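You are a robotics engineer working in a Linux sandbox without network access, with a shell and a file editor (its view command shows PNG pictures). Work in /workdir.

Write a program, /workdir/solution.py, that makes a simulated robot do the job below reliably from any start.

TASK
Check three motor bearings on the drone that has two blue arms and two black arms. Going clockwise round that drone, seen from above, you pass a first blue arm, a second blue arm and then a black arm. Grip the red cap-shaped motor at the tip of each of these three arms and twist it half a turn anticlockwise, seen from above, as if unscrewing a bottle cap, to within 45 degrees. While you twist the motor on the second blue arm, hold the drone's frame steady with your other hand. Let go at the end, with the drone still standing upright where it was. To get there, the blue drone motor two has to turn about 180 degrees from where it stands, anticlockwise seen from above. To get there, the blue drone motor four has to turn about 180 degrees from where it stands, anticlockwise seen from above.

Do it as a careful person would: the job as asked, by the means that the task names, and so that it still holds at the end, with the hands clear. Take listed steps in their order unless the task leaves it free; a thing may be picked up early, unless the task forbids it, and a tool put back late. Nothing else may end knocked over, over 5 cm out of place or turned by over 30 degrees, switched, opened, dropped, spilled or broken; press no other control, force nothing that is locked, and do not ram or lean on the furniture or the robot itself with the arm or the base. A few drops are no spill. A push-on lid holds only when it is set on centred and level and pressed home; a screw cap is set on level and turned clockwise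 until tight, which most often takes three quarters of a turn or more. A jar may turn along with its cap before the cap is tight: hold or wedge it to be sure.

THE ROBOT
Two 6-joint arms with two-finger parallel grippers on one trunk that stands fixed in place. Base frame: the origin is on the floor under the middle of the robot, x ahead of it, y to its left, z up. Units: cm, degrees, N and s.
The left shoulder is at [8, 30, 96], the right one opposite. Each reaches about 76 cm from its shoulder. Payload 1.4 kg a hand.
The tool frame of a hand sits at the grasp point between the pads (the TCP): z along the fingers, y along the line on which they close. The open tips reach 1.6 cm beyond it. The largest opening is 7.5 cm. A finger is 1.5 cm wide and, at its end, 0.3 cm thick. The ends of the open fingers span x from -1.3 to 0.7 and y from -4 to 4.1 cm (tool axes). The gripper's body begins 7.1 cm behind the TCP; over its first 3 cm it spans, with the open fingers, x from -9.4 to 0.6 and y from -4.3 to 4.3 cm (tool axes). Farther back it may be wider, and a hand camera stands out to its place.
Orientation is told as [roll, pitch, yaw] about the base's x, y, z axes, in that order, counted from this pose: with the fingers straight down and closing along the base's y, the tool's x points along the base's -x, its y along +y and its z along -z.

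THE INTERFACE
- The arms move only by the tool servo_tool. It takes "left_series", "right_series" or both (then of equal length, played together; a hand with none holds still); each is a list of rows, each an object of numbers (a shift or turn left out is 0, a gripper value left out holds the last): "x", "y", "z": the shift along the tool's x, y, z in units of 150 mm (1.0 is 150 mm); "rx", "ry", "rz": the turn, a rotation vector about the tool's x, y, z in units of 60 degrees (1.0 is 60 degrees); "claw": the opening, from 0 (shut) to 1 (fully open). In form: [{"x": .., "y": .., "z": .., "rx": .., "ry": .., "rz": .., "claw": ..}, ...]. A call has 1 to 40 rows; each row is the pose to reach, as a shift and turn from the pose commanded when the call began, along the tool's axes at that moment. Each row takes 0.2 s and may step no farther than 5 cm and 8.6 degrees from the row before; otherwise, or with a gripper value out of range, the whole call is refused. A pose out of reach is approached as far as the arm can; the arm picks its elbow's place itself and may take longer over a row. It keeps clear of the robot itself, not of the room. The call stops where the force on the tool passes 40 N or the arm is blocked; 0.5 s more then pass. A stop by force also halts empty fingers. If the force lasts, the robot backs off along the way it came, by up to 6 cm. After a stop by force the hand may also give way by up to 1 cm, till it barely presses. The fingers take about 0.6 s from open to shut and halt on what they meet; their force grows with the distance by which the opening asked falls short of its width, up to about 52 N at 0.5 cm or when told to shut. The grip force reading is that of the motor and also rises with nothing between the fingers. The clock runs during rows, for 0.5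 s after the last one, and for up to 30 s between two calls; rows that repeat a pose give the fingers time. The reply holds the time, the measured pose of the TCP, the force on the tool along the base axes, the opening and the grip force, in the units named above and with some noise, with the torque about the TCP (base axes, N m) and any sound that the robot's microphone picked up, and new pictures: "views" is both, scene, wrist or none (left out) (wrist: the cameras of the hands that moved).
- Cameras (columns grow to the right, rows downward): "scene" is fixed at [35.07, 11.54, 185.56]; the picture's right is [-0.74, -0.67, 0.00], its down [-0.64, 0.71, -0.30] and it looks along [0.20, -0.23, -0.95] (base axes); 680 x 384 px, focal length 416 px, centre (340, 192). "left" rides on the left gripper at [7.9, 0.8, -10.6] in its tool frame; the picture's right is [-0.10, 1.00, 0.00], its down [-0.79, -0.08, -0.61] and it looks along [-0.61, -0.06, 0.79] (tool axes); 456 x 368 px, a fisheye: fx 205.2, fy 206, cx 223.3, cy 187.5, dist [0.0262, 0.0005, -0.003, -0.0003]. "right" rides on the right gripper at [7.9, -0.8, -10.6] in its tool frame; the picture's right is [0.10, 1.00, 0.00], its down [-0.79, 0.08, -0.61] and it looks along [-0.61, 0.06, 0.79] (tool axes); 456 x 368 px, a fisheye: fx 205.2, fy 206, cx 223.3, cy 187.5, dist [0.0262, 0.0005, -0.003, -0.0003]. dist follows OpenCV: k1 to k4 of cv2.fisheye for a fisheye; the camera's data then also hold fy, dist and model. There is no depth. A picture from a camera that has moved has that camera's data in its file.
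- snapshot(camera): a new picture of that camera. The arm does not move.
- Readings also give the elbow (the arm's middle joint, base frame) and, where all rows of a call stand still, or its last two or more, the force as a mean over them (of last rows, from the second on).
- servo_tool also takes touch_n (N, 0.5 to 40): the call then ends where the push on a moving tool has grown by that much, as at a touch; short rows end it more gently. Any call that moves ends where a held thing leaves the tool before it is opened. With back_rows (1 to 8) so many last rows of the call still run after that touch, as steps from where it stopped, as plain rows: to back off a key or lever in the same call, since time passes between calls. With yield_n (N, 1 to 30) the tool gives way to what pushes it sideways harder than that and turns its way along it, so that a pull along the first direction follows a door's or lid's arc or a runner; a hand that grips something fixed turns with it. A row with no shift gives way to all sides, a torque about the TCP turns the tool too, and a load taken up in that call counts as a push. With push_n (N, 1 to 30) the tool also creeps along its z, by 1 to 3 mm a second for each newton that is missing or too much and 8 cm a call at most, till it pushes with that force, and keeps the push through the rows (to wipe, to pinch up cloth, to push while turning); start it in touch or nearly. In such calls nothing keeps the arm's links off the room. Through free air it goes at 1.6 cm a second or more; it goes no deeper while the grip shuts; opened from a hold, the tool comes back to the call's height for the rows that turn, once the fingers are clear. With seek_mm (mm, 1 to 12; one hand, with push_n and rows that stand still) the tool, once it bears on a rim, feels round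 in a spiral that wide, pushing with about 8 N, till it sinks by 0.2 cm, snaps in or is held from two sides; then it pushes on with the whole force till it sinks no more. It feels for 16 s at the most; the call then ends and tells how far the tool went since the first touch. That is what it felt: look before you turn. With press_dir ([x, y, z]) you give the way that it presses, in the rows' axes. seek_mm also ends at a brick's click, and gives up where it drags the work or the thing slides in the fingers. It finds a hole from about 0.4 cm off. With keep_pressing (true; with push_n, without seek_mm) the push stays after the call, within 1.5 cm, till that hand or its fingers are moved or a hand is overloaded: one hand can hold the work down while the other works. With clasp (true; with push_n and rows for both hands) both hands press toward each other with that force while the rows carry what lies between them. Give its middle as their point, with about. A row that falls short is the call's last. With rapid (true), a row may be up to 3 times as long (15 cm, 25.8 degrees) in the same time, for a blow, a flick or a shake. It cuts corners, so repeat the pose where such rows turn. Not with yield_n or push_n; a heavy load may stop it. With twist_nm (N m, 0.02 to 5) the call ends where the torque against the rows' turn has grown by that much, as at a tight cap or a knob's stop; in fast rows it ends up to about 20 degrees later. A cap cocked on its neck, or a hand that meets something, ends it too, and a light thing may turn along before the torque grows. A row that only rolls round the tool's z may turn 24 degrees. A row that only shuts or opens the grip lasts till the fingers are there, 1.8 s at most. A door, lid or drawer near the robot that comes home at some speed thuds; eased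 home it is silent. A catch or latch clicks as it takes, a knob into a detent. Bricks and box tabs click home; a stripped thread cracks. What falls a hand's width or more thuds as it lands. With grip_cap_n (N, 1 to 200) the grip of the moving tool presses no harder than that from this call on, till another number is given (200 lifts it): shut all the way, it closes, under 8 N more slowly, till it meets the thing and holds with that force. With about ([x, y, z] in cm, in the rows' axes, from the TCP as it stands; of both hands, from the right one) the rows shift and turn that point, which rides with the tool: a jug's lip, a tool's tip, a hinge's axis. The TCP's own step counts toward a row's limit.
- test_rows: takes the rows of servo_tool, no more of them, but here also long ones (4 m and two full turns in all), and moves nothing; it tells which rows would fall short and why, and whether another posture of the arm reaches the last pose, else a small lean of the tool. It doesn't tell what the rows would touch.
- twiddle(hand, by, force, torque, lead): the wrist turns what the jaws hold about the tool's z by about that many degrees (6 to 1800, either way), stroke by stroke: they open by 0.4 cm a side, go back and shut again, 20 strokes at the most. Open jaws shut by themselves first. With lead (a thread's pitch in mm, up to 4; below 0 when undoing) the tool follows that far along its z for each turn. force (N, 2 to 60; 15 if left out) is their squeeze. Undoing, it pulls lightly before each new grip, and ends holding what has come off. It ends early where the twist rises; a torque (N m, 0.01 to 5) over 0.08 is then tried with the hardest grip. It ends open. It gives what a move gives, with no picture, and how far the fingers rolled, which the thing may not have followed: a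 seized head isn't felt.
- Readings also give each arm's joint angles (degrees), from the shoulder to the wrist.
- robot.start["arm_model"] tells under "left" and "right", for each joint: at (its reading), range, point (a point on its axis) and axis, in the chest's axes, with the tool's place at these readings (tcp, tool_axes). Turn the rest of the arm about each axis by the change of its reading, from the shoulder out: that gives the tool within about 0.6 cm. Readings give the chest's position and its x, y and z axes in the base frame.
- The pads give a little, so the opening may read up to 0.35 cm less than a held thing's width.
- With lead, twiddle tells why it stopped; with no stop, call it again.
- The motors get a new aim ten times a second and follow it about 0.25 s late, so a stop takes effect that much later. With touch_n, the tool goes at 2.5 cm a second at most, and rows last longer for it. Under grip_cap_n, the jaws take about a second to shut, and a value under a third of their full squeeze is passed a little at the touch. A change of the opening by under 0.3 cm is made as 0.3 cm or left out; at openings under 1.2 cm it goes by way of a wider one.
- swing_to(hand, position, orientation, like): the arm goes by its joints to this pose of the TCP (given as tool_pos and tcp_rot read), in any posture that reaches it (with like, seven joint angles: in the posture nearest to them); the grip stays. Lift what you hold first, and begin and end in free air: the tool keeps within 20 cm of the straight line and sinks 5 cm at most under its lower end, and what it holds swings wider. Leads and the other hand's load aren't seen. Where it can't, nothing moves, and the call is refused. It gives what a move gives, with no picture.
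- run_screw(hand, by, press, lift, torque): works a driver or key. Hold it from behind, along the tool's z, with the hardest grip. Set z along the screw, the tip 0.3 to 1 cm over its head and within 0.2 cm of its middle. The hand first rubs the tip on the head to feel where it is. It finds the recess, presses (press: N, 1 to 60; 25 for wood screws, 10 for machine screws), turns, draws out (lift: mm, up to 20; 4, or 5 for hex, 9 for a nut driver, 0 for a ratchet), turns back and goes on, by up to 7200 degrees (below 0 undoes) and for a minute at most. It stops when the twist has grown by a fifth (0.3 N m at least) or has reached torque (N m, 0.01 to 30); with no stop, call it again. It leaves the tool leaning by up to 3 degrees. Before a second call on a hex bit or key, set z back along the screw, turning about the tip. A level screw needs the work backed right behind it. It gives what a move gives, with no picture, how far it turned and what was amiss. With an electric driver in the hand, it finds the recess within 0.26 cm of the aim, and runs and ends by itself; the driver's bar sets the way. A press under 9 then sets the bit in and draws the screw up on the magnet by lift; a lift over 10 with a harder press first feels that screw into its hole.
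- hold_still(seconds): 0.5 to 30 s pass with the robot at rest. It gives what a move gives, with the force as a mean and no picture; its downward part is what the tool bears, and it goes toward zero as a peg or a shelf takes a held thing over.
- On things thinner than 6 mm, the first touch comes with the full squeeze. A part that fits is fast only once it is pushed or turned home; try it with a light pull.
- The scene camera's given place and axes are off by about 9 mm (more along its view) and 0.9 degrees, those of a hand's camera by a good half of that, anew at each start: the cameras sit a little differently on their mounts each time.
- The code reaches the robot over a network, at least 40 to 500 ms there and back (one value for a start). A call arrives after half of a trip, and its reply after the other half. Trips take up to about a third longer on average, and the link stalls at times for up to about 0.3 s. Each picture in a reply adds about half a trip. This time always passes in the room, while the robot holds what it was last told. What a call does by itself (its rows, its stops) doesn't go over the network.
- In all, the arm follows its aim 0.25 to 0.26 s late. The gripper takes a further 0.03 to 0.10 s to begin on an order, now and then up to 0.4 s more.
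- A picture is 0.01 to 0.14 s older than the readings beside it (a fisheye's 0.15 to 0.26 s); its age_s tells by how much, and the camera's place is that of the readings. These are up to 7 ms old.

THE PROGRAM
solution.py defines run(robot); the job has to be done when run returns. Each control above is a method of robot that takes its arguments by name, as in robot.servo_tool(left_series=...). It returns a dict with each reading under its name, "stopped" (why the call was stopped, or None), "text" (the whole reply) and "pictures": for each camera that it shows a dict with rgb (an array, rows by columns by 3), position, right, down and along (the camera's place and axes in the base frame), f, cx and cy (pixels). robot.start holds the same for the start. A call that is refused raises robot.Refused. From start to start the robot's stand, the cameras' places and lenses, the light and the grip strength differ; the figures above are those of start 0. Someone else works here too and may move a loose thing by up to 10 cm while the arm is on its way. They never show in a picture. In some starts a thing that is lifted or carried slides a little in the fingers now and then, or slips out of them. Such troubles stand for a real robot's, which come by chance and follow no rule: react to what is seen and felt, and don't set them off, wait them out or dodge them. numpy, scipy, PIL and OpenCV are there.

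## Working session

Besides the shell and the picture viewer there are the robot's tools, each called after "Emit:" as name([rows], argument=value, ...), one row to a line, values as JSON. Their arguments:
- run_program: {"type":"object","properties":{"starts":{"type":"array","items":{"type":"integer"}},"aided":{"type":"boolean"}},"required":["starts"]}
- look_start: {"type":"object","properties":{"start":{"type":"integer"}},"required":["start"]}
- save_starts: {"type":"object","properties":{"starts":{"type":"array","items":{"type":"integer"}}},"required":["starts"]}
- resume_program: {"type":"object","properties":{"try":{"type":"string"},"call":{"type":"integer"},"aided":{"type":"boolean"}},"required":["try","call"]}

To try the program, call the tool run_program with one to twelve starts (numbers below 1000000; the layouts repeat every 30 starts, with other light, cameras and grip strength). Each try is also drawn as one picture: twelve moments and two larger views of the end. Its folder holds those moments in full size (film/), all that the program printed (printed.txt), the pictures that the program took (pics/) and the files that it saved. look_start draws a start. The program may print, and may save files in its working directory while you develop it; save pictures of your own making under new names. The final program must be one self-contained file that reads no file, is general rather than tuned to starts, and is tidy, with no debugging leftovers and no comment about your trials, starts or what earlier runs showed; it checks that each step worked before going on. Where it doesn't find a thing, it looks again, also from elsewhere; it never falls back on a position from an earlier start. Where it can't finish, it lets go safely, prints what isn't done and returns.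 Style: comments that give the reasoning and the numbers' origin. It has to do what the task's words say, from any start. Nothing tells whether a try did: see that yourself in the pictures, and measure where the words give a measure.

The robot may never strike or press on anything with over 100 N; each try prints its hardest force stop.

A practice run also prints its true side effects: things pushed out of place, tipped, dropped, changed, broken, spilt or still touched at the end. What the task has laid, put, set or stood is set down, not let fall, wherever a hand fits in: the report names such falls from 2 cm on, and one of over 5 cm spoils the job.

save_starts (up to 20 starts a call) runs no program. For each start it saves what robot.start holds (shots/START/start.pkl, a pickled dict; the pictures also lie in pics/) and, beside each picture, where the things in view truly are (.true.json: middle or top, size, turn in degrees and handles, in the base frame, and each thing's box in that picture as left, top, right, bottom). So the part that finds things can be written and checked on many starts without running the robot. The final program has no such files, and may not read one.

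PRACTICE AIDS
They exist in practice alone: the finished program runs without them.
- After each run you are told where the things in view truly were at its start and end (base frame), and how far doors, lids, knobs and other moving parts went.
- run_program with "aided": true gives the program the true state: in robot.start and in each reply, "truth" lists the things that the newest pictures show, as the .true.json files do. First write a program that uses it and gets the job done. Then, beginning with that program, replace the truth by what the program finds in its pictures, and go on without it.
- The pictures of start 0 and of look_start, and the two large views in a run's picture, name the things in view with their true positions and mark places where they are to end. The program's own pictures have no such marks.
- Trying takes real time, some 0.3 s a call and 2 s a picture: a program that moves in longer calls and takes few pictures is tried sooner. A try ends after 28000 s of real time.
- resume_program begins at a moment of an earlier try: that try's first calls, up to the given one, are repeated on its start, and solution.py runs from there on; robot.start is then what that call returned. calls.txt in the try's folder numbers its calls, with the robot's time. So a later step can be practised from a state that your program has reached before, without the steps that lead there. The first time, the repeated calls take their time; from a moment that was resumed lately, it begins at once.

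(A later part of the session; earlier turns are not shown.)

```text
truly, parts that move: blue drone motor one turns from 0 (shut) to 360 (open) degrees: -0 at the start, -0 to 186.8 on the way, 186.8 at the end; blue drone motor two turns from 0 (shut) to 360 (open) degrees: 0 at the start, -0.1 to 179.2 on the way, 179.2 at the end; blue drone motor four turns from 0 (shut) to 360 (open) degrees: -0 at the start, -0.8 to 168.2 on the way, 168.2 at the end; skid drone motor three turns from 0 (shut) to 360 (open) degrees: 0 at the start, 0 to 0 on the way, 0 at the end; black drone motor one turns from 0 (shut) to 360 (open) degrees: -0 at the start, -0 to -0 on the way, -0 at the end; skid drone motor one turns from 0 (shut) to 360 (open) degrees: 0 at the start, 0 to 0 on the way, 0 at the end; black drone motor two turns from 0 (shut) to 360 (open) degrees: -0 at the start, -0 to -0 on the way, -0 at the end
Motor on the first blue arm: turned by 180 degrees.
Motor on the second blue arm: turned by 181 degrees.
Motor on the black arm: turned by 180 degrees.

start 148212: the program ran to its end; ended at 297 s after 141 calls; force stops 0; side effects: none; picture: runs/028_start148212/film.png
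truly, at the start (base frame, cm): blue-armed drone middle [69.4, -2.8, 88.0], turned -90.0 degrees; blue drone motor one middle [46.7, -10.1, 90.8], turned to -0.0 degrees (shut 0.0, open 360.0); blue drone motor two middle [61.0, 16.2, 88.2], turned to 0.0 degrees (shut 0.0, open 360.0); blue drone motor four middle [77.7, -21.4, 92.7], turned to -0.0 degrees (shut 0.0, open 360.0); long usb cable middle [59.8, 33.1, 77.9]; two-pin plug middle [60.0, -32.7, 76.7], turned -86.0 degrees; adapter cord middle [60.0, -24.4, 76.6]; small battery red lead middle [61.5, 31.4, 76.4]; small battery black lead middle [61.9, 31.3, 76.5]; short usb cable middle [62.8, 32.3, 77.5]; long cable small plug middle [55.0, 48.9, 76.3], turned 0.0 degrees; slim battery middle [61.6, 17.9, 77.7], turned 168.0 degrees; short cable small plug middle [59.0, 45.9, 76.3], turned 0.0 degrees; green-label battery middle [64.8, 25.2, 77.5], turned 168.0 degrees; grey battery plug middle [58.3, -12.6, 76.4], turned -177.0 degrees; small battery plug middle [65.5, 32.8, 76.4], turned -96.0 degrees
truly, at the end (base frame, cm): blue-armed drone middle [69.4, -2.5, 88.0], turned -90.0 degrees; blue drone motor one middle [46.7, -9.9, 90.8], turned to 181.6 degrees (shut 0.0, open 360.0); blue drone motor two middle [61.0, 16.5, 88.2], turned to 177.7 degrees (shut 0.0, open 360.0); blue drone motor four middle [77.7, -21.1, 92.7], turned to 172.2 degrees (shut 0.0, open 360.0); skid drone motor three middle [70.9, -28.2, 90.1], turned to 0.0 degrees (shut 0.0, open 360.0); two-pin plug middle [60.0, -32.7, 76.7], turned -86.0 degrees; adapter cord middle [60.0, -24.4, 76.6]; long usb cable middle [59.8, 33.1, 77.9]; short usb cable middle [62.8, 32.3, 77.5]; silver-nut propeller middle [69.4,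 10.5, 92.2], turned -90.0 degrees; small battery red lead middle [61.5, 31.4, 76.4]; small battery black lead middle [61.9, 31.3, 76.5]; grey battery plug middle [58.3, -12.6, 76.4], turned -177.0 degrees; black drone motor one middle [69.4, 10.5, 90.0], turned to -0.0 degrees (shut 0.0, open 360.0); mains adapter middle [68.4, -28.2, 77.5], turned 136.0 degrees; green-label battery middle [64.8, 25.2, 77.5], turned 168.0 degrees
truly, parts that move: blue drone motor one turns from 0 (shut) to 360 (open) degrees: -0 at the start, -0 to 181.7 on the way, 181.6 at the end; blue drone motor two turns from 0 (shut) to 360 (open) degrees: 0 at the start, -0.3 to 177.7 on the way, 177.7 at the end; blue drone motor four turns from 0 (shut) to 360 (open) degrees: -0 at the start, -2.3 to 172.2 on the way, 172.2 at the end; skid drone motor three turns from 0 (shut) to 360 (open) degrees: 0 at the start, 0 to 0 on the way, 0 at the end; printer power key slides from 0 (shut) to 2 (open) mm: -0 at the start, -0 to -0 on the way, -0 at the end; black drone motor one turns from 0 (shut) to 360 (open) degrees: -0 at the start, -0 to -0 on the way, -0 at the end; skid drone motor one turns from 0 (shut) to 360 (open) degrees: 0 at the start, 0 to 0 on the way, 0 at the end; black drone motor two turns from 0 (shut) to 360 (open) degrees: -0 at the start, -0 to -0 on the way, -0 at the end
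Motor on the first blue arm: turned by 180 degrees.
Motor on the second blue arm: turned by 181 degrees.
Motor on the black arm: turned by 179 degrees.

start 219883: the program ran to its end; ended at 281 s after 163 calls; force stops 0; side effects: none; picture: runs/028_start219883/film.png
truly, at the start (base frame, cm): blue-armed drone middle [64.4, 2.2, 88.0], turned -90.0 degrees; blue drone motor one middle [41.7, -5.1, 90.8], turned to -0.0 degrees (shut 0.0, open 360.0); blue drone motor two middle [56.0, 21.2, 88.2], turned to 0.0 degrees (shut 0.0, open 360.0); blue drone motor four middle [72.7, -16.4, 92.7], turned to -0.0 degrees (shut 0.0, open 360.0); two-pin plug middle [55.0, -27.7, 76.7], turned -86.0 degrees; long usb cable middle [54.8, 38.1, 77.9]; slim battery middle [56.6, 22.9, 77.7], turned 168.0 degrees; small battery red lead middle [56.5, 36.4, 76.4]; small battery black lead middle [56.9, 36.3, 76.5]; adapter cord middle [55.0, -19.4, 76.6]; short usb cable middle [57.8, 37.3, 77.5]; big battery middle [59.5, 25.6, 77.8], turned 162.0 degrees; green-label battery middle [59.8, 30.2, 77.5], turned 168.0 degrees; blue battery middle [57.0, 19.4, 77.3], turned 176.0 degrees; small battery middle [61.7, 33.7, 77.0], turned 174.0 degrees; small battery plug middle [60.5, 37.8, 76.4], turned -96.0 degrees
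truly, at the end (base frame, cm): blue-armed drone middle [64.4, 2.5, 88.0], turned -90.0 degrees; blue drone motor one middle [41.8, -4.8, 90.8], turned to 182.7 degrees (shut 0.0, open 360.0); blue drone motor two middle [56.1, 21.5, 88.2], turned to 176.8 degrees (shut 0.0, open 360.0); blue drone motor four middle [72.7, -16.1, 92.7], turned to 163.4 degrees (shut 0.0, open 360.0); skid drone motor three middle [65.9, -23.2, 90.1], turned to 0.0 degrees (shut 0.0, open 360.0); silver-nut propeller middle [64.4, 15.5, 92.2], turned -90.0 degrees; black drone motor one middle [64.4, 15.5, 90.0], turned to -0.0 degrees (shut 0.0, open 360.0); two-pin plug middle [55.0, -27.7, 76.7], turned -86.0 degrees; long usb cable middle [54.8, 38.1, 77.9]; slim battery middle [56.6, 22.9, 77.7], turned 168.0 degrees; big battery middle [59.5, 25.6, 77.8], turned 162.0 degrees; short usb cable middle [57.8, 37.3, 77.5]; adapter cord middle [55.0, -19.4, 76.6]; green-label battery middle [59.8, 30.2, 77.5], turned 168.0 degrees; small battery red lead middle [56.5, 36.4, 76.4]; small battery black lead middle [56.9, 36.3, 76.5]
truly, parts that move: blue drone motor one turns from 0 (shut) to 360 (open) degrees: -0 at the start, -0 to 182.7 on the way, 182.7 at the end; blue drone motor two turns from 0 (shut) to 360 (open) degrees: 0 at the start, -0.2 to 176.8 on the way, 176.8 at the end; blue drone motor four turns from 0 (shut) to 360 (open) degrees: -0 at the start, -1.7 to 163.4 on the way, 163.4 at the end; skid drone motor three turns from 0 (shut) to 360 (open) degrees: 0 at the start, 0 to 0 on the way, 0 at the end; printer power key slides from 0 (shut) to 2 (open) mm: -0 at the start, -0 to -0 on the way, -0 at the end; black drone motor one turns from 0 (shut) to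 360 (open) degrees: -0 at the start, -0 to -0 on the way, -0 at the end; printer preheat key slides from 0 (shut) to 2 (open) mm: -0 at the start, -0 to -0 on the way, -0 at the end; skid drone motor one turns from 0 (shut) to 360 (open) degrees: 0 at the start, 0 to 0 on the way, 0 at the end
Motor on the first blue arm: turned by 180 degrees.
Motor on the second blue arm: turned by 180 degrees.
Motor on the black arm: turned by 179 degrees.

start 399696: the program ran to its end; ended at 237 s after 155 calls; force stops 0; side effects: none; picture: runs/028_start399696/film.png
truly, at the start (base frame, cm): blue-armed drone middle [64.4, -7.8, 88.0], turned -90.0 degrees; blue drone motor one middle [41.7, -15.1, 90.8], turned to -0.0 degrees (shut 0.0, open 360.0); blue drone motor two middle [56.0, 11.2, 88.2], turned to 0.0 degrees (shut 0.0, open 360.0); blue drone motor four middle [72.7, -26.4, 92.7], turned to -0.0 degrees (shut 0.0, open 360.0); long usb cable middle [54.8, 28.1, 77.9]; adapter cord middle [55.0, -29.4, 76.6]; two-pin plug middle [55.0, -37.7, 76.7], turned -86.0 degrees; small battery red lead middle [56.5, 26.4, 76.4]; small battery black lead middle [56.9, 26.3, 76.5]; short usb cable middle [57.8, 27.3, 77.5]; long cable small plug middle [50.0, 43.9, 76.3], turned 0.0 degrees; short cable small plug middle [54.0, 40.9, 76.3], turned 0.0 degrees; grey battery plug middle [53.3, -17.6, 76.4], turned -177.0 degrees; small battery plug middle [60.5, 27.8, 76.4], turned -96.0 degrees; green-label battery middle [59.8, 20.2, 77.5], turned 168.0 degrees; grey battery black lead middle [53.8, -12.4, 76.6]
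truly, at the end (base frame, cm): blue-armed drone middle [64.5, -8.0, 88.0], turned -91.0 degrees; blue drone motor one middle [41.7, -14.9, 90.8], turned to 184.5 degrees (shut 0.0, open 360.0); blue drone motor two middle [56.5, 11.2, 88.2], turned to 177.4 degrees (shut 0.0, open 360.0); blue drone motor four middle [72.4, -26.7, 92.7], turned to 171.3 degrees (shut 0.0, open 360.0); skid drone motor three middle [65.9, -33.2, 90.1], turned to 0.0 degrees (shut 0.0, open 360.0); long usb cable middle [54.8, 28.1, 77.9]; adapter cord middle [55.0, -29.4, 76.6]; two-pin plug middle [55.0, -37.7, 76.7], turned -86.0 degrees; short usb cable middle [57.8, 27.3, 77.5]; small battery red lead middle [56.5, 26.4, 76.4]; small battery black lead middle [56.9, 26.3, 76.5]; grey battery plug middle [53.3, -17.6, 76.4], turned -177.0 degrees; small battery plug middle [60.5, 27.8, 76.4], turned -96.0 degrees; mains adapter middle [63.4, -33.2, 77.5], turned 136.0 degrees; green-label battery middle [59.8, 20.2, 77.5], turned 168.0 degrees; silver-nut propeller middle [64.4, 5.5, 92.2], turned -90.0 degrees
truly, parts that move: blue drone motor one turns from 0 (shut) to 360 (open) degrees: -0 at the start, -0 to 184.5 on the way, 184.5 at the end; blue drone motor two turns from 0 (shut) to 360 (open) degrees: 0 at the start, 0 to 177.4 on the way, 177.4 at the end; blue drone motor four turns from 0 (shut) to 360 (open) degrees: -0 at the start, -0.3 to 171.3 on the way, 171.3 at the end; skid drone motor three turns from 0 (shut) to 360 (open) degrees: 0 at the start, 0 to 0 on the way, 0 at the end; skid drone motor one turns from 0 (shut) to 360 (open) degrees: 0 at the start, 0 to 0 on the way, 0 at the end; black drone motor two turns from 0 (shut) to 360 (open) degrees: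 -0 at the start, -0 to -0 on the way, -0 at the end; black drone motor one turns from 0 (shut) to 360 (open) degrees: -0 at the start, -0 to -0 on the way, -0 at the end
Motor on the first blue arm: turned by 179 degrees.
Motor on the second blue arm: turned by 180 degrees.
Motor on the black arm: turned by 180 degrees.

start 630849: the program ran to its end; ended at 279 s after 147 calls; force stops 0; side effects: none; picture: runs/028_start630849/film.png
truly, at the start (base frame, cm): blue-armed drone middle [64.4, 2.2, 88.0], turned -90.0 degrees; blue drone motor one middle [41.7, -5.1, 90.8], turned to -0.0 degrees (shut 0.0, open 360.0); blue drone motor two middle [56.0, 21.2, 88.2], turned to 0.0 degrees (shut 0.0, open 360.0); blue drone motor four middle [72.7, -16.4, 92.7], turned to -0.0 degrees (shut 0.0, open 360.0); two-pin plug middle [55.0, -27.7, 76.7], turned -86.0 degrees; long usb cable middle [54.8, 38.1, 77.9]; slim battery middle [56.6, 22.9, 77.7], turned 168.0 degrees; small battery red lead middle [56.5, 36.4, 76.4]; small battery black lead middle [56.9, 36.3, 76.5]; adapter cord middle [55.0, -19.4, 76.6]; short usb cable middle [57.8, 37.3, 77.5]; big battery middle [59.5, 25.6, 77.8], turned 162.0 degrees; green-label battery middle [59.8, 30.2, 77.5], turned 168.0 degrees; blue battery middle [57.0, 19.4, 77.3], turned 176.0 degrees; small battery middle [61.7, 33.7, 77.0], turned 174.0 degrees; small battery plug middle [60.5, 37.8, 76.4], turned -96.0 degrees
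truly, at the end (base frame, cm): blue-armed drone middle [64.3, 2.1, 88.0], turned -89.0 degrees; blue drone motor one middle [41.7, -5.5, 90.8], turned to 184.7 degrees (shut 0.0, open 360.0); blue drone motor two middle [55.8, 21.0, 88.2], turned to 172.5 degrees (shut 0.0, open 360.0); blue drone motor four middle [72.8, -16.4, 92.7], turned to 167.4 degrees (shut 0.0, open 360.0); skid drone motor three middle [65.9, -23.2, 90.1], turned to 0.0 degrees (shut 0.0, open 360.0); silver-nut propeller middle [64.4, 15.5, 92.2], turned -90.0 degrees; black drone motor one middle [64.4, 15.5, 90.0], turned to -0.0 degrees (shut 0.0, open 360.0); two-pin plug middle [55.0, -27.7, 76.7], turned -86.0 degrees; long usb cable middle [54.8, 38.1, 77.9]; slim battery middle [56.6, 22.9, 77.7], turned 168.0 degrees; adapter cord middle [55.0, -19.4, 76.6]; big battery middle [59.5, 25.6, 77.8], turned 162.0 degrees; short usb cable middle [57.8, 37.3, 77.5]; green-label battery middle [59.8, 30.2, 77.5], turned 168.0 degrees; small battery red lead middle [56.5, 36.4, 76.4]; small battery black lead middle [56.9, 36.3, 76.5]
truly, parts that move: blue drone motor one turns from 0 (shut) to 360 (open) degrees: -0 at the start, -0 to 184.7 on the way, 184.7 at the end; blue drone motor two turns from 0 (shut) to 360 (open) degrees: 0 at the start, 0 to 172.5 on the way, 172.5 at the end; blue drone motor four turns from 0 (shut) to 360 (open) degrees: -0 at the start, -1.1 to 167.4 on the way, 167.4 at the end; skid drone motor three turns from 0 (shut) to 360 (open) degrees: 0 at the start, 0 to 0 on the way, 0 at the end; printer power key slides from 0 (shut) to 2 (open) mm: -0 at the start, -0 to -0 on the way, -0 at the end; black drone motor one turns from 0 (shut) to 360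 (open) degrees: -0 at the start, -0 to -0 on the way, -0 at the end; printer preheat key slides from 0 (shut) to 2 (open) mm: -0 at the start, -0 to -0 on the way, -0 at the end; skid drone motor one turns from 0 (shut) to 360 (open) degrees: 0 at the start, 0 to 0 on the way, 0 at the end
Motor on the first blue arm: turned by 180 degrees.
Motor on the second blue arm: turned by 180 degrees.
Motor on the black arm: turned by 179 degrees.

start 510512: the program ran to its end; ended at 312 s after 159 calls; force stops 0; side effects: none; picture: runs/028_start510512/film.png
truly, at the start (base frame, cm): blue-armed drone middle [64.4, -7.8, 88.0], turned -90.0 degrees; blue drone motor one middle [41.7, -15.1, 90.8], turned to -0.0 degrees (shut 0.0, open 360.0); blue drone motor two middle [56.0, 11.2, 88.2], turned to 0.0 degrees (shut 0.0, open 360.0); blue drone motor four middle [72.7, -26.4, 92.7], turned to -0.0 degrees (shut 0.0, open 360.0); long usb cable middle [54.8, 28.1, 77.9]; adapter cord middle [55.0, -29.4, 76.6]; two-pin plug middle [55.0, -37.7, 76.7], turned -86.0 degrees; small battery red lead middle [56.5, 26.4, 76.4]; small battery black lead middle [56.9, 26.3, 76.5]; short usb cable middle [57.8, 27.3, 77.5]; long cable small plug middle [50.0, 43.9, 76.3], turned 0.0 degrees; short cable small plug middle [54.0, 40.9, 76.3], turned 0.0 degrees; grey battery plug middle [53.3, -17.6, 76.4], turned -177.0 degrees; small battery plug middle [60.5, 27.8, 76.4], turned -96.0 degrees; green-label battery middle [59.8, 20.2, 77.5], turned 168.0 degrees; grey battery black lead middle [53.8, -12.4, 76.6]
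truly, at the end (base frame, cm): blue-armed drone middle [64.2, -8.1, 88.0], turned -92.0 degrees; blue drone motor one middle [41.3, -14.7, 90.8], turned to 182.1 degrees (shut 0.0, open 360.0); blue drone motor two middle [56.4, 11.2, 88.2], turned to 180.1 degrees (shut 0.0, open 360.0); blue drone motor four middle [71.9, -26.9, 92.7], turned to 173.0 degrees (shut 0.0, open 360.0); skid drone motor three middle [65.9, -33.2, 90.1], turned to 0.0 degrees (shut 0.0, open 360.0); long usb cable middle [54.8, 28.1, 77.9]; short usb cable middle [57.8, 27.3, 77.5]; small battery red lead middle [56.5, 26.4, 76.4]; small battery black lead middle [56.9, 26.3, 76.5]; adapter cord middle [55.0, -29.4, 76.6]; two-pin plug middle [55.0, -37.7, 76.7], turned -86.0 degrees; short cable small plug middle [54.0, 40.9, 76.3], turned 0.0 degrees; small battery plug middle [60.5, 27.8, 76.4], turned -96.0 degrees; green-label battery middle [59.8, 20.2, 77.5], turned 168.0 degrees; silver-nut propeller middle [64.4, 5.5, 92.2], turned -90.0 degrees; small battery middle [61.7, 23.7, 77.0], turned 174.0 degrees
truly, parts that move: blue drone motor one turns from 0 (shut) to 360 (open) degrees: -0 at the start, -0 to 182.1 on the way, 182.1 at the end; blue drone motor two turns from 0 (shut) to 360 (open) degrees: 0 at the start, 0 to 180.1 on the way, 180.1 at the end; blue drone motor four turns from 0 (shut) to 360 (open) degrees: -0 at the start, -0.4 to 173 on the way, 173 at the end; skid drone motor three turns from 0 (shut) to 360 (open) degrees: 0 at the start, 0 to 0 on the way, 0 at the end; black drone motor one turns from 0 (shut) to 360 (open) degrees: -0 at the start, -0 to -0 on the way, -0 at the end; skid drone motor one turns from 0 (shut) to 360 (open) degrees: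 0 at the start, 0 to 0 on the way, 0 at the end; black drone motor two turns from 0 (shut) to 360 (open) degrees: -0 at the start, -0 to -0 on the way, -0 at the end
Motor on the first blue arm: turned by 180 degrees.
Motor on the second blue arm: turned by 181 degrees.
Motor on the black arm: turned by 180 degrees.
```

```bash
cd /workdir; cmp solution.py dev/final_v4.py && cmp solution.py runs/028_start510512/solution.py && echo "solution.py is the tested file"; cat runs/028_start*/printed.txt | grep -v '^Motor on' | sort | uniq -c
```

```text
solution.py is the tested file
```

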